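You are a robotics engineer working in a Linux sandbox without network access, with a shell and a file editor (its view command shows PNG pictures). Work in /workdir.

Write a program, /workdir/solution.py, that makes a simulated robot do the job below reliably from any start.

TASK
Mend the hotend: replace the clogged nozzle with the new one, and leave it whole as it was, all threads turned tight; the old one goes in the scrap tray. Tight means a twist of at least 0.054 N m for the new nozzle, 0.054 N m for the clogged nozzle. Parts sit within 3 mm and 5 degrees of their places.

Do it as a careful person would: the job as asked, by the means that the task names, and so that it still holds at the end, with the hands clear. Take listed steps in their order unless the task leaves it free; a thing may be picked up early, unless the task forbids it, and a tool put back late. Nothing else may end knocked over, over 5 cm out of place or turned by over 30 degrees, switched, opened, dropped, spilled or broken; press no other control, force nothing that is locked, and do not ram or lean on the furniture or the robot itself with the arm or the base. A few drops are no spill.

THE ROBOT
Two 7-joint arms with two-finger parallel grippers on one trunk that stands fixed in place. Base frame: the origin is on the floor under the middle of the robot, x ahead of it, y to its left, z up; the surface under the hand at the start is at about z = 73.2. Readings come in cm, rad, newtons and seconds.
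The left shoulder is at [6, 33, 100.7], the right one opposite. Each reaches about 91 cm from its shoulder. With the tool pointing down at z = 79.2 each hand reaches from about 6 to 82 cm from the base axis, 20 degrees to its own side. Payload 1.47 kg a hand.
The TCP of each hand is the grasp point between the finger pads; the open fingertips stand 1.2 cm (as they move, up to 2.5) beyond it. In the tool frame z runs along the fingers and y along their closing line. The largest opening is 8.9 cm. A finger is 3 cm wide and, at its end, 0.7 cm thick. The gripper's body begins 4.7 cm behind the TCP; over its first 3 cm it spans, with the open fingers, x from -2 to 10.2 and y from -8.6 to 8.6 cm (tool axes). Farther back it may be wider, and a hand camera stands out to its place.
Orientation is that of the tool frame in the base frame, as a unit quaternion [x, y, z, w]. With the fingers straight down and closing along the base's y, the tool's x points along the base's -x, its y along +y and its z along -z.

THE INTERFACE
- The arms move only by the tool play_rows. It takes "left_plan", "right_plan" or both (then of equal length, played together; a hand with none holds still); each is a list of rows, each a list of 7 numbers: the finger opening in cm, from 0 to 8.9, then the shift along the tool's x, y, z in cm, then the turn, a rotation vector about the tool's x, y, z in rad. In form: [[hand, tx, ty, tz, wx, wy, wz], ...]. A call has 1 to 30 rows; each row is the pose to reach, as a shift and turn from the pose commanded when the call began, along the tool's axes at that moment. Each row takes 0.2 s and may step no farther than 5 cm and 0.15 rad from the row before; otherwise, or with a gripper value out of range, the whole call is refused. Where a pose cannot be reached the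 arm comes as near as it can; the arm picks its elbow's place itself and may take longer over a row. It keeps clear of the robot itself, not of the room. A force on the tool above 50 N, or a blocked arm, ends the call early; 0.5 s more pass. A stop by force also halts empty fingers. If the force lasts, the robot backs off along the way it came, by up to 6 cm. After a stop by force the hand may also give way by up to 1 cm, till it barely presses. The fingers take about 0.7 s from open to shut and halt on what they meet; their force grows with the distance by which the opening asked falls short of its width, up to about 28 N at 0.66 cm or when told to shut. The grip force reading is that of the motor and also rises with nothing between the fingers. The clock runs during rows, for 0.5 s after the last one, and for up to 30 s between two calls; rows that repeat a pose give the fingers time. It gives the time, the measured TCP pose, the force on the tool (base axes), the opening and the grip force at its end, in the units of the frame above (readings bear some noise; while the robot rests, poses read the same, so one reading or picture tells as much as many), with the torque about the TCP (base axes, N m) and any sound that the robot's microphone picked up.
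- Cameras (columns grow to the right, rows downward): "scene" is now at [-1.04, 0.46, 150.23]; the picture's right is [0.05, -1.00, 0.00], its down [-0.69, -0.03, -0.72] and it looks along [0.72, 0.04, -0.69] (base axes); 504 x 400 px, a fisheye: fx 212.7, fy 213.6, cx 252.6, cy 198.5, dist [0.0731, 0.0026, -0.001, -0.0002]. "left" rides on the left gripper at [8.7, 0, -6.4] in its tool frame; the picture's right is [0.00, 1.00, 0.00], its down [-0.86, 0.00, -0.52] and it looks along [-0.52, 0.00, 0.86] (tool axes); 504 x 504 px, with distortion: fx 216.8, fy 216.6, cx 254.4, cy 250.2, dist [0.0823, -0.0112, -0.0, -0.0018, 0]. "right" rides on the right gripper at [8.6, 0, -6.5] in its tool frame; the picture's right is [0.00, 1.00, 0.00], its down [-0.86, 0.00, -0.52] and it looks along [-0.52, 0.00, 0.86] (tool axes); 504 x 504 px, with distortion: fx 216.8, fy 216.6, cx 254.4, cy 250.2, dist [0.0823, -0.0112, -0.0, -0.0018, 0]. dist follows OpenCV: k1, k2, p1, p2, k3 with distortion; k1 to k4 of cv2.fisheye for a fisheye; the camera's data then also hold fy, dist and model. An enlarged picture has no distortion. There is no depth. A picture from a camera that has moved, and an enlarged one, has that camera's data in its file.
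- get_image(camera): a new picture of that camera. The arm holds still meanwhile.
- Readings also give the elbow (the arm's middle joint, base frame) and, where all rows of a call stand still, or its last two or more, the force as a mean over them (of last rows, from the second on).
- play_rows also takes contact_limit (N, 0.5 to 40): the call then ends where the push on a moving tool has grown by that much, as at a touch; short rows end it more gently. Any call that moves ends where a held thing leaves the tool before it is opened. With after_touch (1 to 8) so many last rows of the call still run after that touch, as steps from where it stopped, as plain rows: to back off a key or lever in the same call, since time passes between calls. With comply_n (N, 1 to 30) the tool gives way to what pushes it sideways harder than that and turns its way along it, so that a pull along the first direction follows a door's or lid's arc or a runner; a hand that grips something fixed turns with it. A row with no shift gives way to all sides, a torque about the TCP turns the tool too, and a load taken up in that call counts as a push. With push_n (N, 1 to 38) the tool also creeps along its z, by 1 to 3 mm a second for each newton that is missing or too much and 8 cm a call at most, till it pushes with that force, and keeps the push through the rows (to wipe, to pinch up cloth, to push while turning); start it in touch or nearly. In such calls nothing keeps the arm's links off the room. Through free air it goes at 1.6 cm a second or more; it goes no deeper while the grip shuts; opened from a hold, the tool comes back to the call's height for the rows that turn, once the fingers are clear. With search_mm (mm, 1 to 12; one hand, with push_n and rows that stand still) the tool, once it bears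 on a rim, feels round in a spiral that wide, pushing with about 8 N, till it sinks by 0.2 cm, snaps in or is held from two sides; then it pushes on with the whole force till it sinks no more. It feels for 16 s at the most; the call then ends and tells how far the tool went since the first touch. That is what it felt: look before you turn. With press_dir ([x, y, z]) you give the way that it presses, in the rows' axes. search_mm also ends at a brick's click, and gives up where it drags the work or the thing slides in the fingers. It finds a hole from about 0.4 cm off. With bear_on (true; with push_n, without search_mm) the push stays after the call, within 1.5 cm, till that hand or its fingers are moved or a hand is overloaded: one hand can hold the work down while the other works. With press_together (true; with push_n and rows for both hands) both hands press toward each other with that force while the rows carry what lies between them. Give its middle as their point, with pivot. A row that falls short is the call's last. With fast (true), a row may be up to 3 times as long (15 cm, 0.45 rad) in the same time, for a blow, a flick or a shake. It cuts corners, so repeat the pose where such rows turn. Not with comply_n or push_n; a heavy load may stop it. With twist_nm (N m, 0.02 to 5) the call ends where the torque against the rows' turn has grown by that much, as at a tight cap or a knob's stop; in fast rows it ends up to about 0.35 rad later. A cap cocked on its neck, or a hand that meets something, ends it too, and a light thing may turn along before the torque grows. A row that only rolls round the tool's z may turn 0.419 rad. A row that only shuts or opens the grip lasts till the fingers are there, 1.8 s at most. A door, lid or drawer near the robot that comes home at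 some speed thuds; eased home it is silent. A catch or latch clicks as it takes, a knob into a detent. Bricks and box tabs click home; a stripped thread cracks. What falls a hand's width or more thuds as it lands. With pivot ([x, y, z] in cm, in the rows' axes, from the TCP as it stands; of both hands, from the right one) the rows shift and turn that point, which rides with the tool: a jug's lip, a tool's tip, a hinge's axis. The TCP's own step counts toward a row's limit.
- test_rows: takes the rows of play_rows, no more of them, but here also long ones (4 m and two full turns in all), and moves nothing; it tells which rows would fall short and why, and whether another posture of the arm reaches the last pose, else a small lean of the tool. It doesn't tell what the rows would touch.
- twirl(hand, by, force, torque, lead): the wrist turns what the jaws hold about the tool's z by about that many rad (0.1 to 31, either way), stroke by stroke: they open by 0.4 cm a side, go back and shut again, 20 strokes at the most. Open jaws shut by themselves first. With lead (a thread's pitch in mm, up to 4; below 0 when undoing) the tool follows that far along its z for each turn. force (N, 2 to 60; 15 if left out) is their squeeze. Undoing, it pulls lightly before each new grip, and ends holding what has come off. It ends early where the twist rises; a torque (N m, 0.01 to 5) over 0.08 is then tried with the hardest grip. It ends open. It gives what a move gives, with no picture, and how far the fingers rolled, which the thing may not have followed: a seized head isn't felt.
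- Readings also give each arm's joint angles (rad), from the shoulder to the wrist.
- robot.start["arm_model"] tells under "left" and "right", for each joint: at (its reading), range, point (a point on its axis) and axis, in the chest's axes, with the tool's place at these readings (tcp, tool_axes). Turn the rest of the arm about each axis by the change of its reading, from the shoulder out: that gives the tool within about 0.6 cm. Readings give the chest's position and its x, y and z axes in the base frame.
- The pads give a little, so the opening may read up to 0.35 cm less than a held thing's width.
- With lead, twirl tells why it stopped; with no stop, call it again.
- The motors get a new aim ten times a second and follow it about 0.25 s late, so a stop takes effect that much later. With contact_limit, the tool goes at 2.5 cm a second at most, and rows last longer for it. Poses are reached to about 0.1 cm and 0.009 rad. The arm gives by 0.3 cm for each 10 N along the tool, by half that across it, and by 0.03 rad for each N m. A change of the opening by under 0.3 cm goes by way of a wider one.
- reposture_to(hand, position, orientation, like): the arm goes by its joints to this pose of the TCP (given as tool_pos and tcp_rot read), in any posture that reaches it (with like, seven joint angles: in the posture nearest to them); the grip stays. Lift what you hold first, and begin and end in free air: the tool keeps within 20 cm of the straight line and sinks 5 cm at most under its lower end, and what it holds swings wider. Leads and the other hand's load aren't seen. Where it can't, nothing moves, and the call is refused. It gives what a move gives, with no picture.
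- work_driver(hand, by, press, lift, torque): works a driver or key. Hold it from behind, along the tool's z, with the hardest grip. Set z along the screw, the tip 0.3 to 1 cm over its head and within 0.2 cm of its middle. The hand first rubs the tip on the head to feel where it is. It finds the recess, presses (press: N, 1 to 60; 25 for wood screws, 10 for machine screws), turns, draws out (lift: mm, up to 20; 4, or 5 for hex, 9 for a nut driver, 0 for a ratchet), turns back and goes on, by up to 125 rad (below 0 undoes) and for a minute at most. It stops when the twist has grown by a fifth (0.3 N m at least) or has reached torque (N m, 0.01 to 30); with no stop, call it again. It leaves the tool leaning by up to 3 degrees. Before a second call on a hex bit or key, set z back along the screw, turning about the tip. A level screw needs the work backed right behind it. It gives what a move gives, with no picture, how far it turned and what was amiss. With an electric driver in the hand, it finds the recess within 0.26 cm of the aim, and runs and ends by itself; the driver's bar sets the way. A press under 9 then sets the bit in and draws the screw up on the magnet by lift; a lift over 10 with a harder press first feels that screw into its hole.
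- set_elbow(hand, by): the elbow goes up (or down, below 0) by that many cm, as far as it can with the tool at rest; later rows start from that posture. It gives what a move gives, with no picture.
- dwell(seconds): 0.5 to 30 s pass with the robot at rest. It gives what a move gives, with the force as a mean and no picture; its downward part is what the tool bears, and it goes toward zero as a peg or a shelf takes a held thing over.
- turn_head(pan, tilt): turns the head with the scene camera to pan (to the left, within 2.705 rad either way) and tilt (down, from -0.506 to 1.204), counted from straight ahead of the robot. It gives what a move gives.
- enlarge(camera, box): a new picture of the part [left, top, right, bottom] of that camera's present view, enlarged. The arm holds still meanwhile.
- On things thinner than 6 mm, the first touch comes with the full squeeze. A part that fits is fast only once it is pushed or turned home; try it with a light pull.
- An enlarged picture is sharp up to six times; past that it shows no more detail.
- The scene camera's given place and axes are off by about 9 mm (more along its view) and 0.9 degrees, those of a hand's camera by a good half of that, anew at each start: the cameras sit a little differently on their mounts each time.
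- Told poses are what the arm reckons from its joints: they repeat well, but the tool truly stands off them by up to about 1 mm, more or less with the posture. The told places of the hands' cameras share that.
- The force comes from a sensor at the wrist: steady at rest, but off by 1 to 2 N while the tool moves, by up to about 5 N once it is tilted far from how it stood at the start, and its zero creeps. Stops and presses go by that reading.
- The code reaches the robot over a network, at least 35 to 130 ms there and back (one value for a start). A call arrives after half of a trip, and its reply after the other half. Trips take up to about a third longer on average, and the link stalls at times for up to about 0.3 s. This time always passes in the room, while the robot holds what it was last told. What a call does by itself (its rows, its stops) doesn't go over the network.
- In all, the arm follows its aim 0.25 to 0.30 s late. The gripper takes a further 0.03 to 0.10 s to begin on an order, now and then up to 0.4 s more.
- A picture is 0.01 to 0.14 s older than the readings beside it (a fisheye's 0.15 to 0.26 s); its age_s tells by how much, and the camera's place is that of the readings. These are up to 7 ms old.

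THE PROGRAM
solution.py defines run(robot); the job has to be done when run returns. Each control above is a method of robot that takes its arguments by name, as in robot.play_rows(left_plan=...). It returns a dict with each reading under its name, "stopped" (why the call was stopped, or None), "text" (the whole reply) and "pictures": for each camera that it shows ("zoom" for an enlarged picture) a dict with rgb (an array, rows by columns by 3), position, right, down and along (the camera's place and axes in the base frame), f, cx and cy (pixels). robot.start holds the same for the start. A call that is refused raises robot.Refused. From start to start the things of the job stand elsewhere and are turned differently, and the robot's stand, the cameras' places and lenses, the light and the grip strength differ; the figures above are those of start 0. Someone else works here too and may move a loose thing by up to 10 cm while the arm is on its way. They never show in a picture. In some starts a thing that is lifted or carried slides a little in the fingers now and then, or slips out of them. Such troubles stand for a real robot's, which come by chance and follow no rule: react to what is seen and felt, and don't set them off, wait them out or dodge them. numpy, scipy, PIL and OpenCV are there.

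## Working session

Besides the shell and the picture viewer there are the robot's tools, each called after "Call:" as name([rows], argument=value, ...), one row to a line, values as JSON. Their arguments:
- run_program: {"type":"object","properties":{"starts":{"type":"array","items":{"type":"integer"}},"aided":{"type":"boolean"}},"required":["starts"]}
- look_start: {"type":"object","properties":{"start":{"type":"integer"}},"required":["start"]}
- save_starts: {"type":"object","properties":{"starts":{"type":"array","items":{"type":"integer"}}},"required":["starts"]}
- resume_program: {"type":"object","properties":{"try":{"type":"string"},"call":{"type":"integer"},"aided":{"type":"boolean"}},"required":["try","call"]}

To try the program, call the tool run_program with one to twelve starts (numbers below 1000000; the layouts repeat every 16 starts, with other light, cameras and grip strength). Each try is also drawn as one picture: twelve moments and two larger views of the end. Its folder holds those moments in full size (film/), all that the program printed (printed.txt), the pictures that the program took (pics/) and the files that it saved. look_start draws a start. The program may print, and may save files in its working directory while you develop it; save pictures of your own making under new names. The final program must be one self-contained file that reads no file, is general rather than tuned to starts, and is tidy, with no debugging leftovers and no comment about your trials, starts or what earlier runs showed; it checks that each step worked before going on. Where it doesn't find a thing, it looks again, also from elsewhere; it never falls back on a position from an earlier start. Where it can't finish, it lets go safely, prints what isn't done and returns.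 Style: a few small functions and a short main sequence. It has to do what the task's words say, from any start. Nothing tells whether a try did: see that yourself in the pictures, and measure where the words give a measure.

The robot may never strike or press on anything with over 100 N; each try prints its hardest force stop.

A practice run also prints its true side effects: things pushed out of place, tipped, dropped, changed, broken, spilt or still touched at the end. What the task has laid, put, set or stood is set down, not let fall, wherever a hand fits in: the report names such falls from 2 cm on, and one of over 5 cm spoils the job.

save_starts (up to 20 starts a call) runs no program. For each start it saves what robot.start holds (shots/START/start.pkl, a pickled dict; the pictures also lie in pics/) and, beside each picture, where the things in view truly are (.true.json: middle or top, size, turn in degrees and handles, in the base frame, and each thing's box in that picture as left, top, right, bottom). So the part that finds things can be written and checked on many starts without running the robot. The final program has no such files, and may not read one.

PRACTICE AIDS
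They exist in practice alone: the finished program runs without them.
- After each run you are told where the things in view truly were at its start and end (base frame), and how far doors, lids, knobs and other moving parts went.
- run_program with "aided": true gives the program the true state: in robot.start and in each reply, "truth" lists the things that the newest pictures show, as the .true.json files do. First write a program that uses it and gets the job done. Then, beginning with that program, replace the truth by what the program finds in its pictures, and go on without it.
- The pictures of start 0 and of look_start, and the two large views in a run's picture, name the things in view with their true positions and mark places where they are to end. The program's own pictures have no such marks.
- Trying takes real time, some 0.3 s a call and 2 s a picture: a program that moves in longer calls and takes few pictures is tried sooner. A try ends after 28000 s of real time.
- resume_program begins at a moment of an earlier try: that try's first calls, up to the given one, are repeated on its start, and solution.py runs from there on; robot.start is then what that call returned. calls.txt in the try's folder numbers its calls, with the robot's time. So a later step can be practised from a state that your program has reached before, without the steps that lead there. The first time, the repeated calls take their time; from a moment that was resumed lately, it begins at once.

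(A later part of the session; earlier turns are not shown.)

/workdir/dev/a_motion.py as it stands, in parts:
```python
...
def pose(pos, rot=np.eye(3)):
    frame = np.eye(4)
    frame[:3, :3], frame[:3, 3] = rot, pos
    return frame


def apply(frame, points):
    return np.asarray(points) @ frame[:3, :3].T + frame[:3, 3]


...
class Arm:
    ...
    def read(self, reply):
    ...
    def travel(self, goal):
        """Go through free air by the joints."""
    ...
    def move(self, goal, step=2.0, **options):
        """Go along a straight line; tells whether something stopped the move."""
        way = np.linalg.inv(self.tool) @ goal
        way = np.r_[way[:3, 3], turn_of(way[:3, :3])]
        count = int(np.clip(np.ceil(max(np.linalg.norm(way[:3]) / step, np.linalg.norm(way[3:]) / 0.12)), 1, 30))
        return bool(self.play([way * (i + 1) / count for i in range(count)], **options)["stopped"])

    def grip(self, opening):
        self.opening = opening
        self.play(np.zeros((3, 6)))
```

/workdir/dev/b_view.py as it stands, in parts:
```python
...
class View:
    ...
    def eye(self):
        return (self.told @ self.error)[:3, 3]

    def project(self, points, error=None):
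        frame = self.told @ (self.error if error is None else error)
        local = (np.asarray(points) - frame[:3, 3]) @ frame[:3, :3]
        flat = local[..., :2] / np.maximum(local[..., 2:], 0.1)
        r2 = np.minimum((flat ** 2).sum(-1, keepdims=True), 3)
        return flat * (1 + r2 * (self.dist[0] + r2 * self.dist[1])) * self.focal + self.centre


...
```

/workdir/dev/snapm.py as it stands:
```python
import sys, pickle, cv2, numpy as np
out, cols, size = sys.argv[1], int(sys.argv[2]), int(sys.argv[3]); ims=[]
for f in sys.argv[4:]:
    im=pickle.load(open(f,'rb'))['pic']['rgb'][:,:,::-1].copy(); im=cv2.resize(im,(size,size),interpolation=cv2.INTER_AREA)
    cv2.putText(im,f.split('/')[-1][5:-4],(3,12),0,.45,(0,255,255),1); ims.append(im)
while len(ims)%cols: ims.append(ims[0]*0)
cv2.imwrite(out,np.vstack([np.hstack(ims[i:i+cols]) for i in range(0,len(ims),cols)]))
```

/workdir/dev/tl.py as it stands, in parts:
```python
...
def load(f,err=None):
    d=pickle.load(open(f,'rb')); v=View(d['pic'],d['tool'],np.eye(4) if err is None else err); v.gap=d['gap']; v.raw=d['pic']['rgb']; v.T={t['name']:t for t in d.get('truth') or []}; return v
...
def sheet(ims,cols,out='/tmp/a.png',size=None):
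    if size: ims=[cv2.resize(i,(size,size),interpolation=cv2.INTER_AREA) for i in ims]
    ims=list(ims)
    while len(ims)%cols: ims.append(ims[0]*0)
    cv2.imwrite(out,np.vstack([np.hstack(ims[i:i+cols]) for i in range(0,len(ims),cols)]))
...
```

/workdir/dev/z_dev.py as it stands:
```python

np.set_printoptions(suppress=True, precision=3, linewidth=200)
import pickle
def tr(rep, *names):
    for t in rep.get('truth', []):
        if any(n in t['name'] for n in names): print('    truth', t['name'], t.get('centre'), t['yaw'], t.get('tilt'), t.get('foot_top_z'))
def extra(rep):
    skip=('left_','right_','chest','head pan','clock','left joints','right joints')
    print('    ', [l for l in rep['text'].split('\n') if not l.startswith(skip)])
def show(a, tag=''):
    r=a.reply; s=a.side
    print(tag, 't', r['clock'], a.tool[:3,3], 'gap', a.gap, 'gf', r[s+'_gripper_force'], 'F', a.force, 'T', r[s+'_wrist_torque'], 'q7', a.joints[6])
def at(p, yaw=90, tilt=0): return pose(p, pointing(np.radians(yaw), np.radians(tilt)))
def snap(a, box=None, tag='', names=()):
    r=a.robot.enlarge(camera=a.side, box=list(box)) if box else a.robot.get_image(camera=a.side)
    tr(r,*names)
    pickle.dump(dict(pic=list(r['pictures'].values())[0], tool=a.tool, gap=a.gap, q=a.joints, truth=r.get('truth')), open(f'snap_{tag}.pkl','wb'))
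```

View /tmp/a.png

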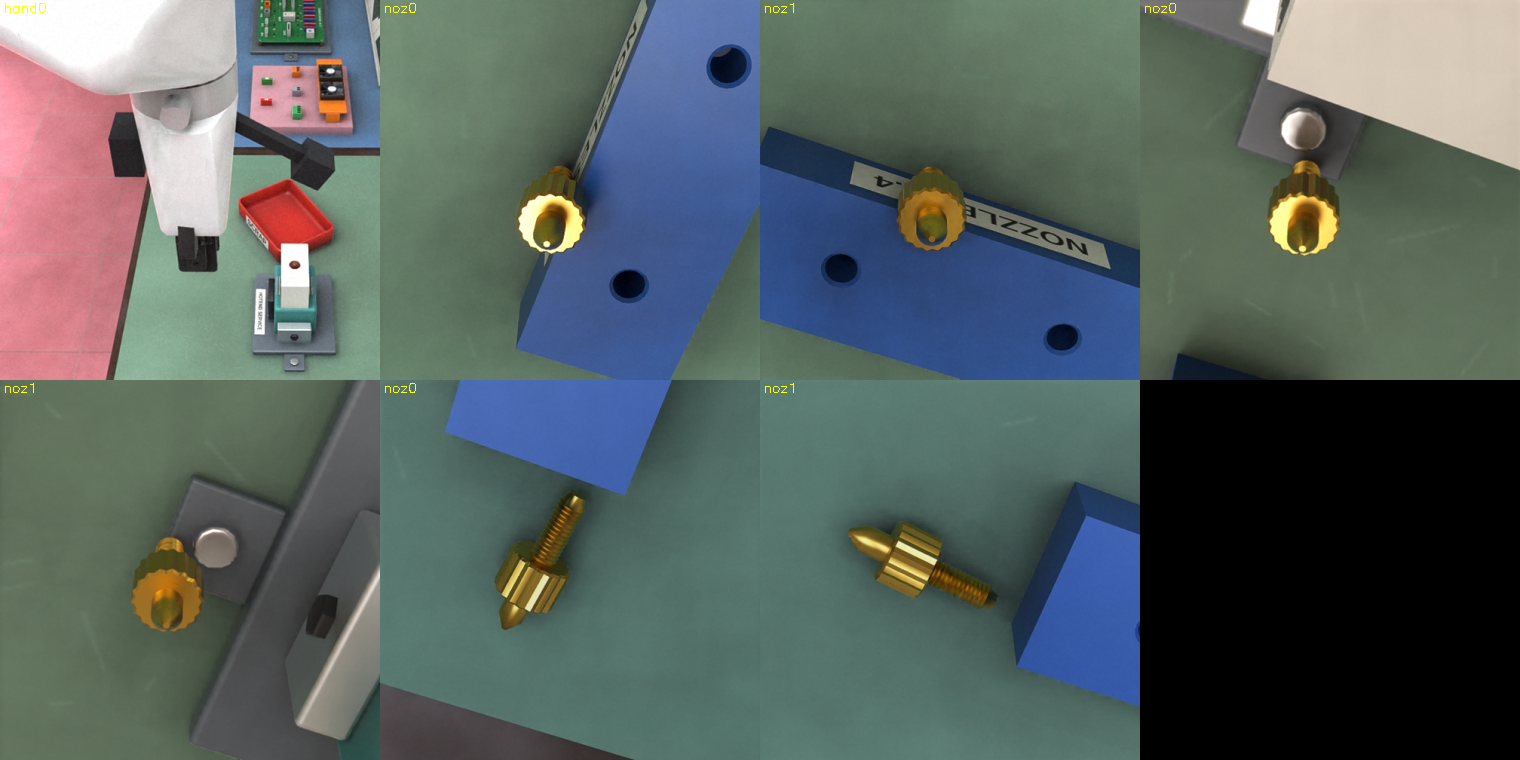

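View /tmp/b.png

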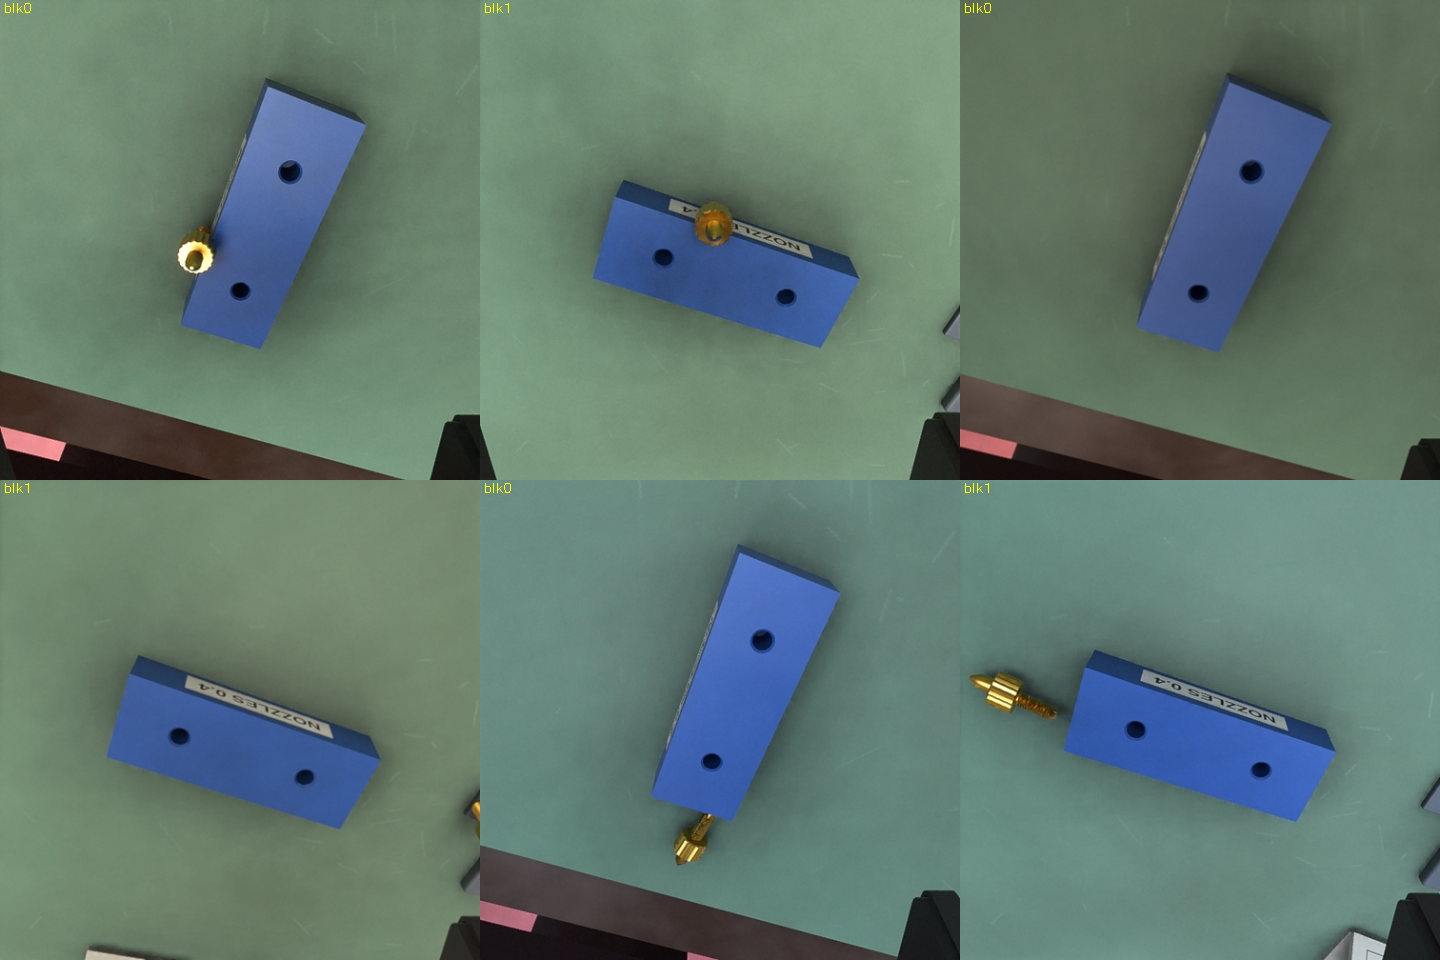

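```bash
cd /workdir; python3 dev/snapm.py /tmp/a.png 3 504 runs/013_start{0,2,15}/snap_wide_left.pkl runs/013_start{0,2,15}/snap_wide_right.pkl; python3 - <<'E'
import json,glob
for s in range(16):
    T={}
    for f in glob.glob(f'shots/{s}/pics/*.true.json'):
        for t in json.load(open(f))['things']: T[t['name']]=t
    g=lambda n:(T[n].get('centre') or T[n].get('top'),T[n]['yaw']) if n in T else None
    print(s,'hot',g('fan duct'),'noz',g('new nozzle'),'tray',g('scrap'),'leaf',g('hotend leaflet'))
E
```

```text
0 hot ([59.0, -2.5, 80.8], -180.0) noz ([47.7, -7.2, 73.9], 66.0) tray ([74.3, -1.4, 73.6], -148.0) leaf ([65.7, -33.2, 86.5], -178.0)
1 hot ([59.0, 2.5, 80.8], -180.0) noz ([47.6, -9.0, 74.9], -52.0) tray ([72.0, 11.0, 73.6], 163.0) leaf ([62.6, -28.7, 86.5], 171.0)
2 hot ([72.5, -16.0, 80.8], -90.0) noz ([79.4, -21.3, 74.9], -131.0) tray ([63.0, 2.6, 73.6], -78.0) leaf None
3 hot ([72.5, -26.0, 80.8], -90.0) noz ([79.9, -35.2, 74.9], 117.0) tray ([66.3, -3.8, 73.6], -81.0) leaf None
4 hot ([59.0, 2.5, 80.8], -180.0) noz ([38.7, 3.7, 75.3], 101.0) tray ([74.9, 11.0, 73.6], -179.0) leaf ([69.5, -26.6, 86.5], -173.0)
5 hot ([59.0, 2.5, 80.8], -180.0) noz ([46.5, -8.6, 74.9], 13.0) tray ([75.3, 0.1, 73.6], -162.0) leaf ([57.5, -26.2, 86.5], 170.0)
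6 hot ([59.0, 2.5, 80.8], -180.0) noz ([47.6, 0.3, 74.9], 148.0) tray ([66.1, 12.2, 73.6], 158.0) leaf ([72.4, -19.6, 86.5], -176.0)
7 hot ([59.0, 2.5, 80.8], -180.0) noz ([53.2, 14.9, 74.9], -121.0) tray ([72.3, 10.3, 73.6], -147.0) leaf ([63.7, -18.7, 86.5], -176.0)
8 hot ([59.0, -2.5, 80.8], -180.0) noz ([49.2, 5.1, 74.9], -44.0) tray ([79.1, 1.9, 73.6], 145.0) leaf ([65.9, -23.4, 86.5], 176.0)
9 hot ([59.0, 2.5, 80.8], -180.0) noz ([50.9, 2.1, 75.3], -98.0) tray ([79.5, 0.0, 73.6], -167.0) leaf ([58.6, -20.4, 86.5], -173.0)
10 hot ([59.0, 2.5, 80.8], -180.0) noz ([32.5, 0.6, 73.9], 82.0) tray ([81.3, 4.1, 73.6], 176.0) leaf ([71.3, -18.7, 86.5], 173.0)
11 hot ([54.0, 2.5, 80.8], -180.0) noz ([64.3, -1.0, 74.9], 27.0) tray ([65.4, 12.8, 73.6], -168.0) leaf ([57.9, -22.2, 86.5], -179.0)
12 hot ([59.0, 2.5, 80.8], -180.0) noz ([70.6, 10.4, 74.9], 133.0) tray ([71.3, -11.4, 73.6], -174.0) leaf ([67.6, -28.5, 86.5], -180.0)
13 hot ([59.0, 2.5, 80.8], -180.0) noz ([54.8, -6.9, 74.9], 84.0) tray ([81.2, -0.2, 73.6], -173.0) leaf ([67.8, -26.4, 86.5], 175.0)
14 hot ([59.0, 2.5, 80.8], -180.0) noz ([47.7, 10.6, 74.9], 149.0) tray ([81.2, 2.0, 73.6], -148.0) leaf ([56.0, -24.5, 86.5], -169.0)
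15 hot ([59.0, 2.5, 80.8], -180.0) noz ([46.6, -8.7, 74.9], 159.0) tray ([73.9, 6.8, 73.6], -171.0) leaf ([64.7, -25.7, 86.5], 165.0)
```

View /tmp/a.png

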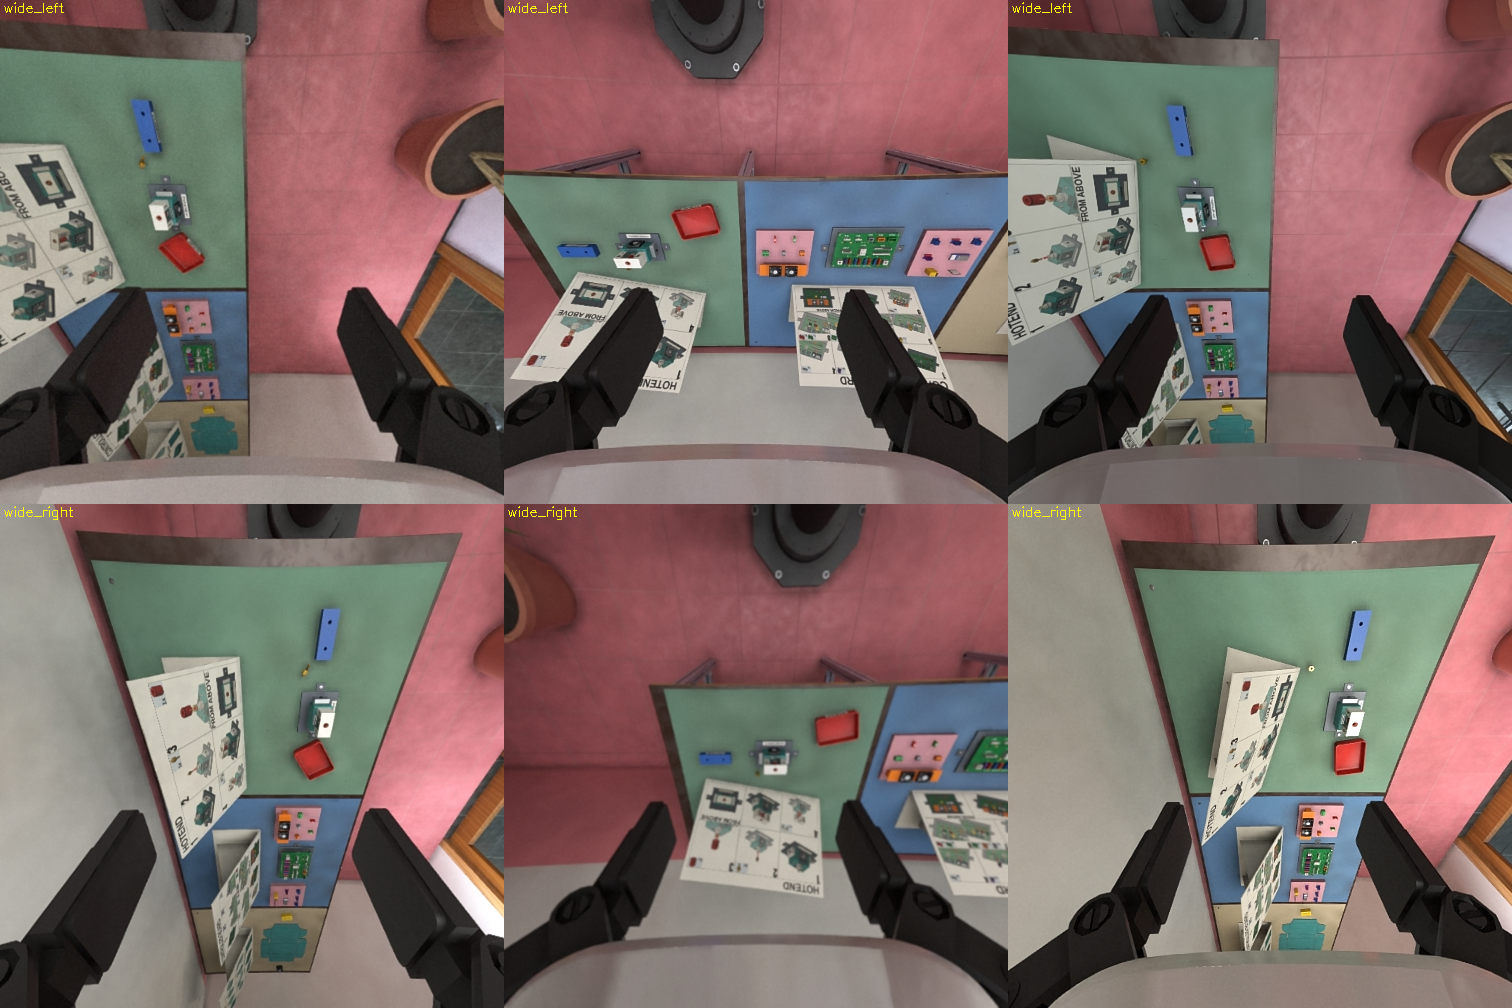

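```bash
cd /workdir; cat > dev/m.py <<'E'

def run(robot):
    arms=[Arm(robot,s) for s in ('left','right')]
    for a in arms:
        a.move(pose([44,a.tool[1,3]*.9,122],a.tool[:3,:3]),step=4); a.move(pose([45,np.sign(a.shoulder[1])*21,128],a.tool[:3,:3]),step=4)
    a=arms[0]
    def zoom(cam,p,size,tag):
        pic=robot.get_image(camera='scene')['pictures']['scene']
        F=np.array([pic['right'],pic['down'],pic['along']]); l=F@(p-pic['position']); 
        r=np.hypot(*l[:2]); th=np.arctan2(r,l[2]); u=l[:2]/r*th*(1+.0731*th*th)*pic['f']+[pic['cx'],pic['cy']]
        r=robot.enlarge(camera=cam,box=[int(u[0]-size/2),int(u[1]-size/2),int(u[0]+size/2),int(u[1]+size/2)])
        pickle.dump(dict(pic=r['pictures']['zoom'], tool=a.tool, gap=a.gap, q=a.joints, truth=r.get('truth')), open(f'snap_{tag}.pkl','wb'))
    robot.turn_head(pan=0,tilt=.7)
    for i,(yaw,tilt,g) in enumerate([(180,30,1.4),(180,30,4),(180,30,8.9)]):
        try:
            a.grip(g); a.travel(at([35,2,108],180,-60 if 0 else 0)); zoom('scene',a.tool[:3,3]-7*a.tool[:3,2],110,f'hand{i}')
        except Exception as e: print(e)
    a.grip(1.4)
    a.travel(at([48,10,95],150))
    for yaw,tilt in [(150,0),(150,-15),(150,-30),(150,-45),(150,-60),(150,-75),(60,15),(60,25),(60,35),(60,45)]:
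        try:
            a.travel(at([46,9,84],yaw,tilt))
        except Exception as e:
            print(yaw,tilt,e); continue
        a.move(at([46,9,79.5],yaw,tilt),step=1,contact_limit=5)
        st=a.move(at([46,9,73.7],yaw,tilt),step=.2,contact_limit=2)
        print(yaw,tilt,st,'h',a.tool[2,3]-73.2,'F',a.force,'T',a.reply['left_wrist_torque'],'q',a.joints)
        a.move(at([46,9,84],yaw,tilt))
E
cat dev/a_motion.py dev/z_dev.py dev/m.py > solution.py
```

```text
(no output)
```

Call:
run_program(starts=[0], aided=true)

```text
start 0: the program ran to its end; ended at 91 s after 47 calls; force stops 0; side effects: none; picture: runs/015_start0/film.png
truly, at the start (base frame, cm): new nozzle middle [47.7, -7.2, 73.9], turned 66.0 degrees; heater cover middle [59.0, -2.5, 81.0], turned -180.0 degrees; fan duct middle [59.0, -2.5, 80.8], turned -180.0 degrees; clogged nozzle middle [59.0, -2.5, 81.2], turned -180.0 degrees; scrap top [74.3, -1.4, 73.6], turned -148.0 degrees; hotend leaflet middle [65.7, -33.2, 86.5], turned -178.0 degrees
truly, at the end (base frame, cm): new nozzle middle [47.7, -7.2, 73.9], turned 66.0 degrees; heater cover middle [59.0, -2.5, 81.0], turned -180.0 degrees; fan duct middle [59.0, -2.5, 80.8], turned -180.0 degrees; clogged nozzle middle [59.0, -2.5, 81.2], turned -180.0 degrees; scrap top [74.3, -1.4, 73.6], turned -148.0 degrees; scrap tray middle [74.3, -1.4, 74.6], turned -148.0 degrees
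150 0 True h 2.5600000000000023 F [0.  0.1 0.3] T [-0.01, 0.02, -0.01] q [ 0.534  0.361  0.007  2.257 -0.007  0.522  0.024]
150 -15 True h 2.8400000000000034 F [ 0.  -0.1 -0.2] T [0.03, 0.01, -0.01] q [ 0.536  0.295  0.     2.484 -0.054  0.099  0.066]
150 -30 True h 2.969999999999999 F [-0.2  0.1 -0.1] T [0.01, 0.0, -0.01] q [ 0.932  0.4   -0.513  2.608 -0.543 -0.407  0.541]
150 -45 a place is out of reach
150 -60 a place is out of reach
150 -75 a place is out of reach
60 15 True h 2.8599999999999994 F [-0.4  0.   0.6] T [0.02, -0.02, 0.0] q [ 0.634  0.379 -0.016  2.215 -0.445  0.623 -1.108]
60 25 True h 2.9299999999999926 F [-0.2 -0.2  0.3] T [0.04, -0.03, -0.01] q [ 0.698  0.412 -0.009  2.169 -0.656  0.749 -0.88 ]
60 35 True h 2.950000000000003 F [ 0.3 -0.1  0.3] T [0.01, -0.02, 0.0] q [ 0.757  0.471  0.009  2.105 -0.787  0.906 -0.719]
60 45 True h 4.11999999999999 F [-0.1 -0.2 -0.2] T [0.04, -0.04, 0.0] q [ 0.82   0.522  0.024  2.037 -0.871  1.093 -0.623]
```

```bash
cd /workdir; cat > /tmp/h.py <<'E'
exec(open('dev/tl.py').read())
ims=[]
for f,plane in [('runs/015_start0/snap_hand0.pkl','y'),('runs/015_start0/snap_hand1.pkl','y'),('runs/015_start0/snap_hand2.pkl','y'),('runs/014_start0/snap_hand0.pkl','x')]:
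    v=load(f); im=v.raw[:,:,::-1].copy()
    for z in range(-24,4,4):
        P=np.array([[0,t,z] if plane=='y' else [t,0,z] for t in range(-10,13,2)],float)
        for p,u in zip(P,v.project(apply(v.tool,P))): cv2.circle(im,(int(u[0]),int(u[1])),2,(0,255,255) if p[0]==p[1]==0 or z==0 else (255,0,255),-1)
    ims.append(im); print(im.shape, apply(np.linalg.inv(v.tool),v.eye()))
sheet(ims,2,size=600)
d=pickle.load(open('shots/0/start.pkl','rb')); m=d['arm_model']['left']
print(np.array(m['range'])); print(np.array(m['point']),m['tcp'],np.array(m['axis']),m['at'])
E
python3 /tmp/h.py
```

```text
(504, 504, 3) [-35.801   2.243 -42.72 ]
(504, 504, 3) [-35.811   2.243 -42.71 ]
(504, 504, 3) [-35.811   2.243 -42.71 ]
(504, 504, 3) [  6.03   42.851 -45.629]
[[-3.054  3.054]
 [-2.025  2.059]
 [-3.054  3.054]
 [-0.052  3.159]
 [-3.054  3.054]
 [-1.658  3.107]
 [-3.054  3.054]]
[[ 6.   33.    0.  ]
 [ 6.   33.    0.  ]
 [ 1.81 38.67 28.44]
 [ 6.34 36.28 29.58]
 [37.04 19.28 30.82]
 [37.04 19.28 30.82]
 [43.61 15.45 21.12]] [43.62, 15.44, 6.14] [[ 0.     0.    -1.   ]
 [ 0.804  0.594  0.   ]
 [ 0.143 -0.194 -0.971]
 [ 0.485  0.869 -0.102]
 [-0.849  0.495  0.185]
 [ 0.504  0.864 -0.   ]
 [-0.     0.001  1.   ]] [0.93445, -0.24312, -0.43668, 1.97903, -0.1035, 1.38405, -2.61346]
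```

View /tmp/a.png

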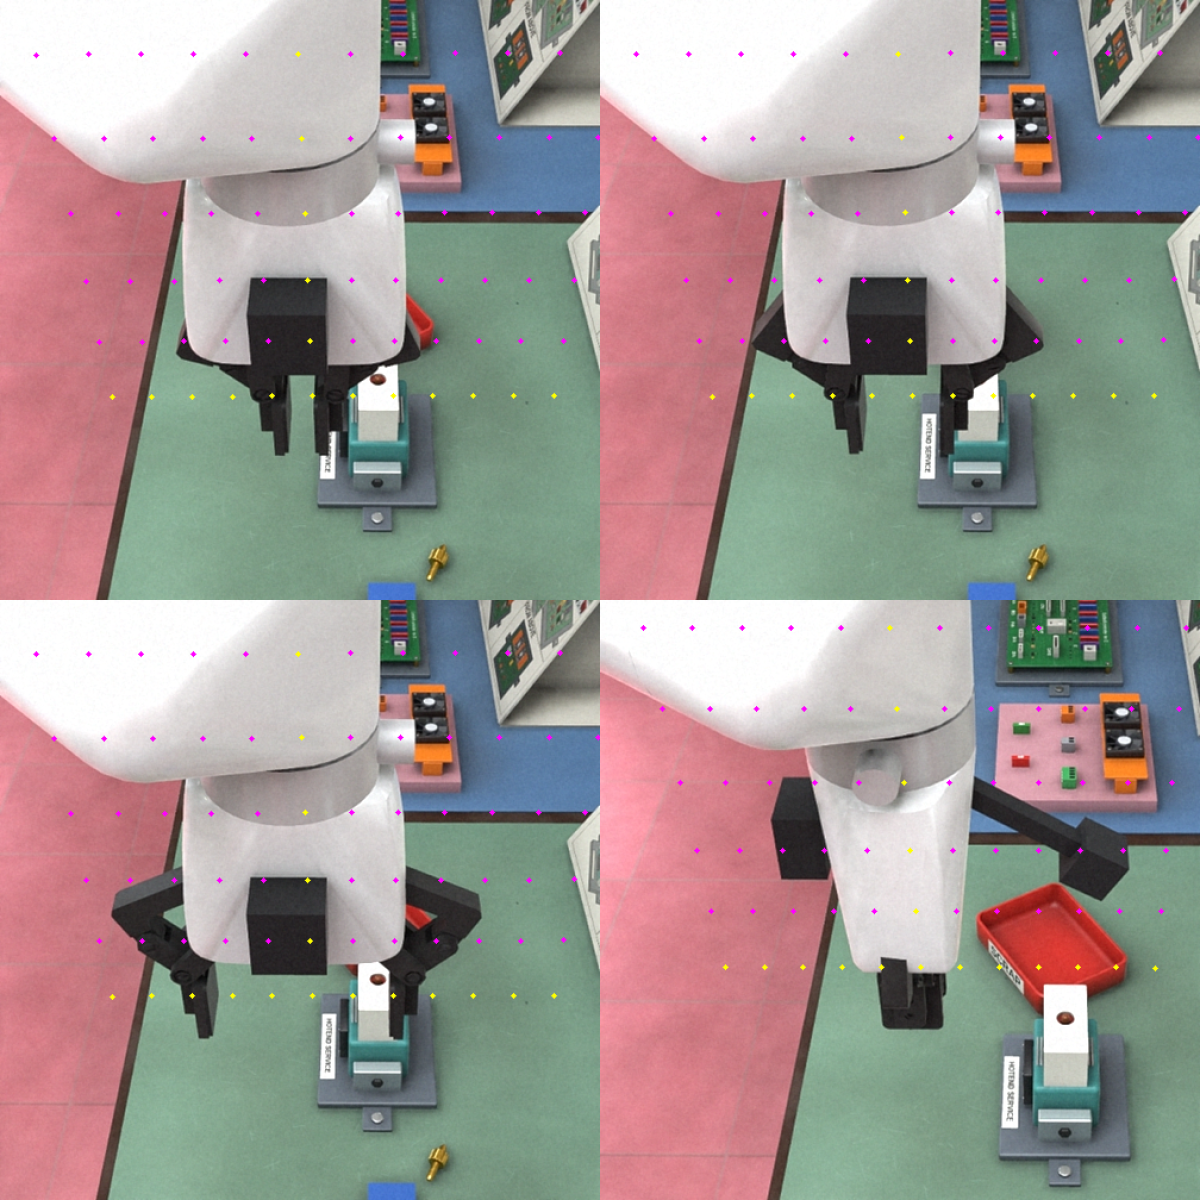

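```bash
cd /workdir; cat > /tmp/c.py <<'E'
exec(open('dev/tl.py').read())
errs=pickle.load(open('dev/errs.pkl','rb'))
def ref(rgb):
    p=rgb.reshape(-1,3).astype(float); m=(p[:,1]>1.05*p[:,0])&(p[:,1]>p[:,2])&(p[:,1]>50); return np.median(p[m],0)+4
def uvl(c,r):
    l=np.log((c+4)/r); return np.stack([l[...,0]-l[...,1],l[...,2]-l[...,1],l[...,1]],-1)
for s in (0,2,3,4,7,9,10,11,12,14,15,24):
    side='right' if s in(2,3) else 'left'
    w=load(f'runs/013_start{s}/snap_wide_{side}.pkl',errs[s]); r=ref(w.raw)
    o=load(f'runs/013_start{s}/snap_over_{side}.pkl',errs[s])
    print(s,r,'over',uvl(ref(o.raw)-4,r),'cal',[uvl(ref(load(f'runs/013_start{s}/snap_cal{i}.pkl').raw)-4,r).round(2) for i in (0,2,4)])
ims=[]
for s in (0,2,3,9,15,24):
    side='right' if s in(2,3) else 'left'
    o=load(f'runs/013_start{s}/snap_over_{side}.pkl',errs[s]); ims.append(o.raw[:,:,::-1])
sheet(ims,3)
E
python3 /tmp/c.py
```

```text
0 [104. 129. 108.] over [0. 0. 0.] cal [array([ 0.01,  0.01, -0.09]), array([ 0.01,  0.01, -0.18]), array([ 0.  ,  0.01, -0.07])]
2 [100. 123. 105.] over [-0.002  0.002  0.115] cal [array([ 0.02,  0.  , -0.05]), array([ 0.02,  0.  , -0.11]), array([ 0.01,  0.  , -0.1 ])]
3 [123. 150. 127.] over [-0.005 -0.005  0.013] cal [array([ 0.01, -0.  , -0.2 ]), array([ 0.01,  0.01, -0.11]), array([ 0.  , -0.  , -0.07])]
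4 [108. 134. 112.] over [ 0.001 -0.005 -0.119] cal [array([ 0.03,  0.  , -0.31]), array([ 0.02, -0.  , -0.16]), array([-0.  , -0.  ,  0.03])]
7 [125. 157. 138.] over [-0.013 -0.009 -0.115] cal [array([ 0.01, -0.01, -0.19]), array([-0.01, -0.02, -0.2 ]), array([ 0.  , -0.01, -0.2 ])]
9 [113. 134. 111.] over [-0.003 -0.012 -0.015] cal [array([-0.  , -0.01, -0.28]), array([ 0.01, -0.01, -0.09]), array([ 0.02,  0.01, -0.1 ])]
10 [106. 139. 131.] over [-0.006 -0.014 -0.082] cal [array([ 0.02, -0.02, -0.15]), array([ 0.02, -0.01, -0.26]), array([ 0.  , -0.01, -0.06])]
11 [112. 141. 123.] over [ 0.011  0.005 -0.145] cal [array([ 0.03,  0.01, -0.3 ]), array([ 0.02,  0.01, -0.25]), array([ 0.01,  0.01, -0.2 ])]
12 [ 95. 126. 114.] over [0.002 0.004 0.039] cal [array([ 0.02, -0.01, -0.18]), array([ 0.01, -0.  , -0.22]), array([ 0.01,  0.  , -0.07])]
14 [120. 150. 135.] over [-0.014 -0.006 -0.055] cal [array([ 0.02, -0.01, -0.32]), array([ 0.  , -0.02, -0.34]), array([ 0.  , -0.01, -0.25])]
15 [102. 130. 111.] over [-0.017 -0.004 -0.023] cal [array([ 0.02,  0.01, -0.08]), array([ 0.  , -0.01, -0.15]), array([ 0.01,  0.01, -0.02])]
24 [104. 132. 115.] over [ 0.    -0.008 -0.112] cal [array([ 0.02, -0.01, -0.1 ]), array([ 0.02,  0.  , -0.27]), array([ 0.01,  0.  , -0.17])]
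```

View /tmp/a.png

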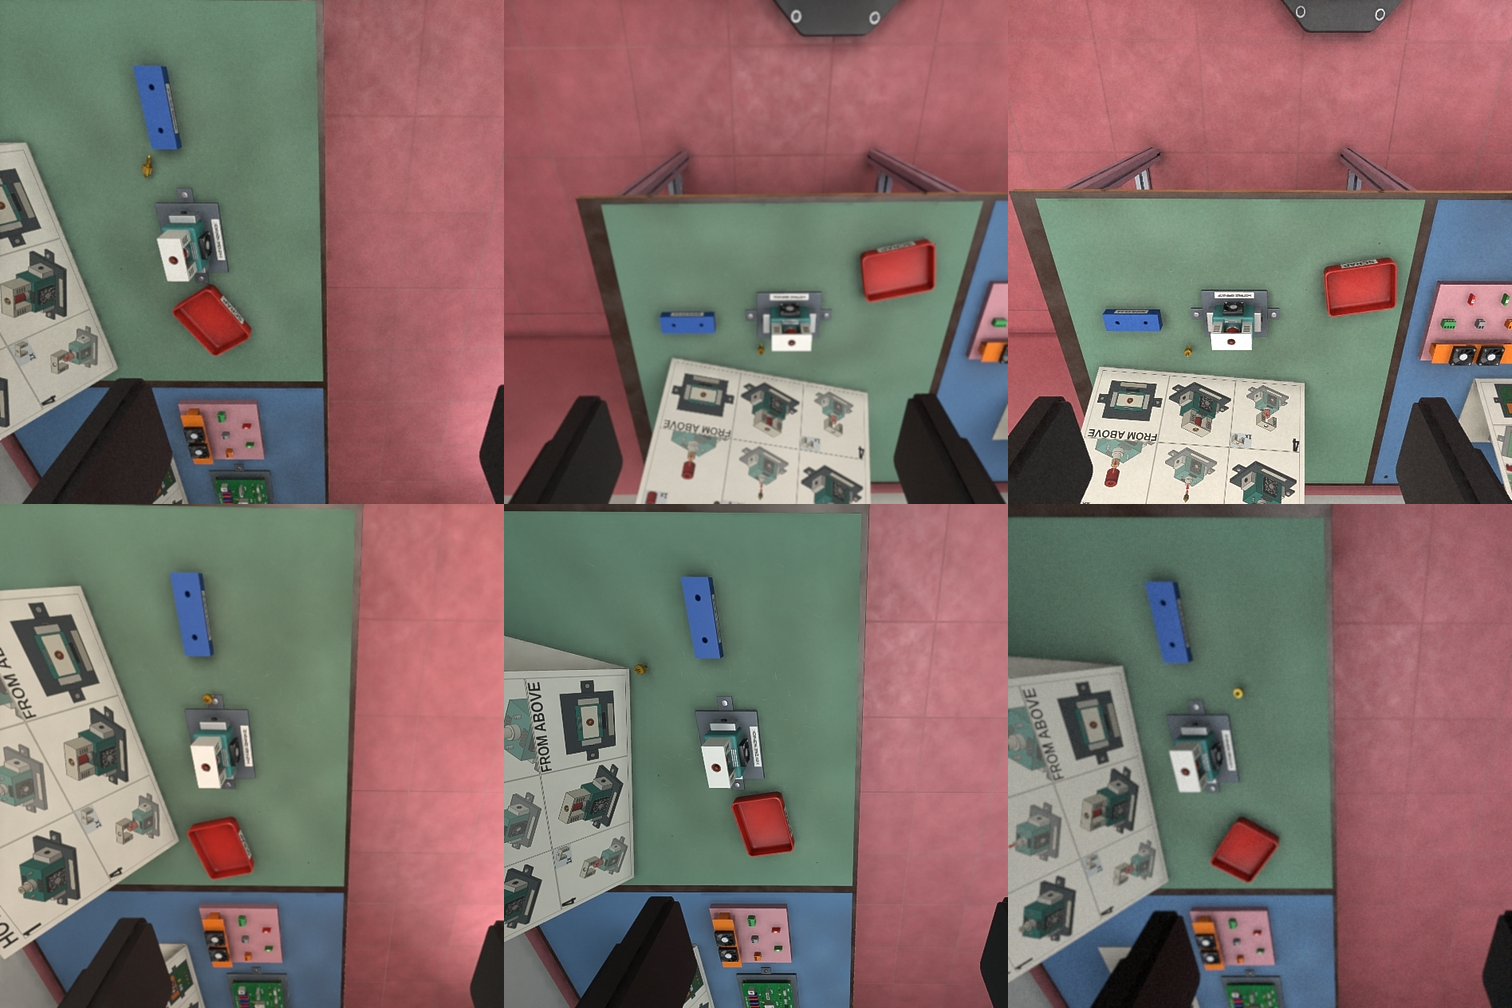

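```bash
cd /workdir; ls runs/007_start1/pics | head -40 | tr '\n' ' '; cat > /tmp/c.py <<'E'
exec(open('dev/tl.py').read())
def ref(rgb):
    p=rgb.reshape(-1,3).astype(float); m=(p[:,1]>1.05*p[:,0])&(p[:,1]>p[:,2])&(p[:,1]>50); return np.median(p[m],0)+4
def uvl(c,r):
    l=np.log((c+4)/r); return np.stack([l[...,0]-l[...,1],l[...,2]-l[...,1],l[...,1]],-1).astype(np.float32)
C={'mat':((-.1,-.1,-1.2),(.1,.1,1),(0,140,0)),'white':((.1,-.02,-.25),(.45,.3,9),(255,255,255)),'teal':((-2,.05,-2),(-.15,.4,1),(200,200,0)),
'red':((.95,-.3,-3),(4,.4,1),(0,0,255)),'blue':((-1,.45,-2),(.2,2,1),(255,0,0)),'brass':((.15,-4,-2),(1.1,-.3,2),(0,220,255)),'black':((-.1,-.3,-9),(.9,.4,-1.1),(150,0,150))}
ims=[]
F=['runs/013_start0/snap_over_left.pkl','runs/013_start2/snap_wide_left.pkl','runs/014_start4/snap_noz0.pkl','runs/014_start10/snap_noz1.pkl','runs/013_start10/snap_cal1.pkl','runs/010_start1/snap_old0.pkl','runs/010_start1/snap_tray.pkl','runs/010_start1/snap_new5.pkl']
r1=ref(load('runs/010_start1/snap_new0.pkl').raw); print(r1)
for f in F:
    v=load(f); s=f.split('/')[1][9:]
    r=r1 if s=='1' else ref(load(f'runs/013_start{s}/snap_wide_left.pkl').raw)
    t=uvl(v.rgb,r); o=np.full_like(v.raw,70)
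    for k,(lo,hi,c) in C.items(): o[cv2.inRange(t,lo,hi)>0]=c
    ims+= [v.raw[:,:,::-1],o]
sheet(ims,4,size=380)
E
python3 /tmp/c.py
```

```text
000_left.json 000_left.png 000_right.json 000_right.png 000_scene.json 000_scene.png 033_zoom.json 033_zoom.png 035_zoom.json 035_zoom.png 046_zoom.json 046_zoom.png 051_zoom.json 051_zoom.png 055_zoom.json 055_zoom.png 057_zoom.json 057_zoom.png 059_zoom.json 059_zoom.png 062_zoom.json 062_zoom.png 073_zoom.json 073_zoom.png 078_zoom.json 078_zoom.png 081_zoom.json 081_zoom.png 085_zoom.json 085_zoom.png [71. 87. 76.]
```

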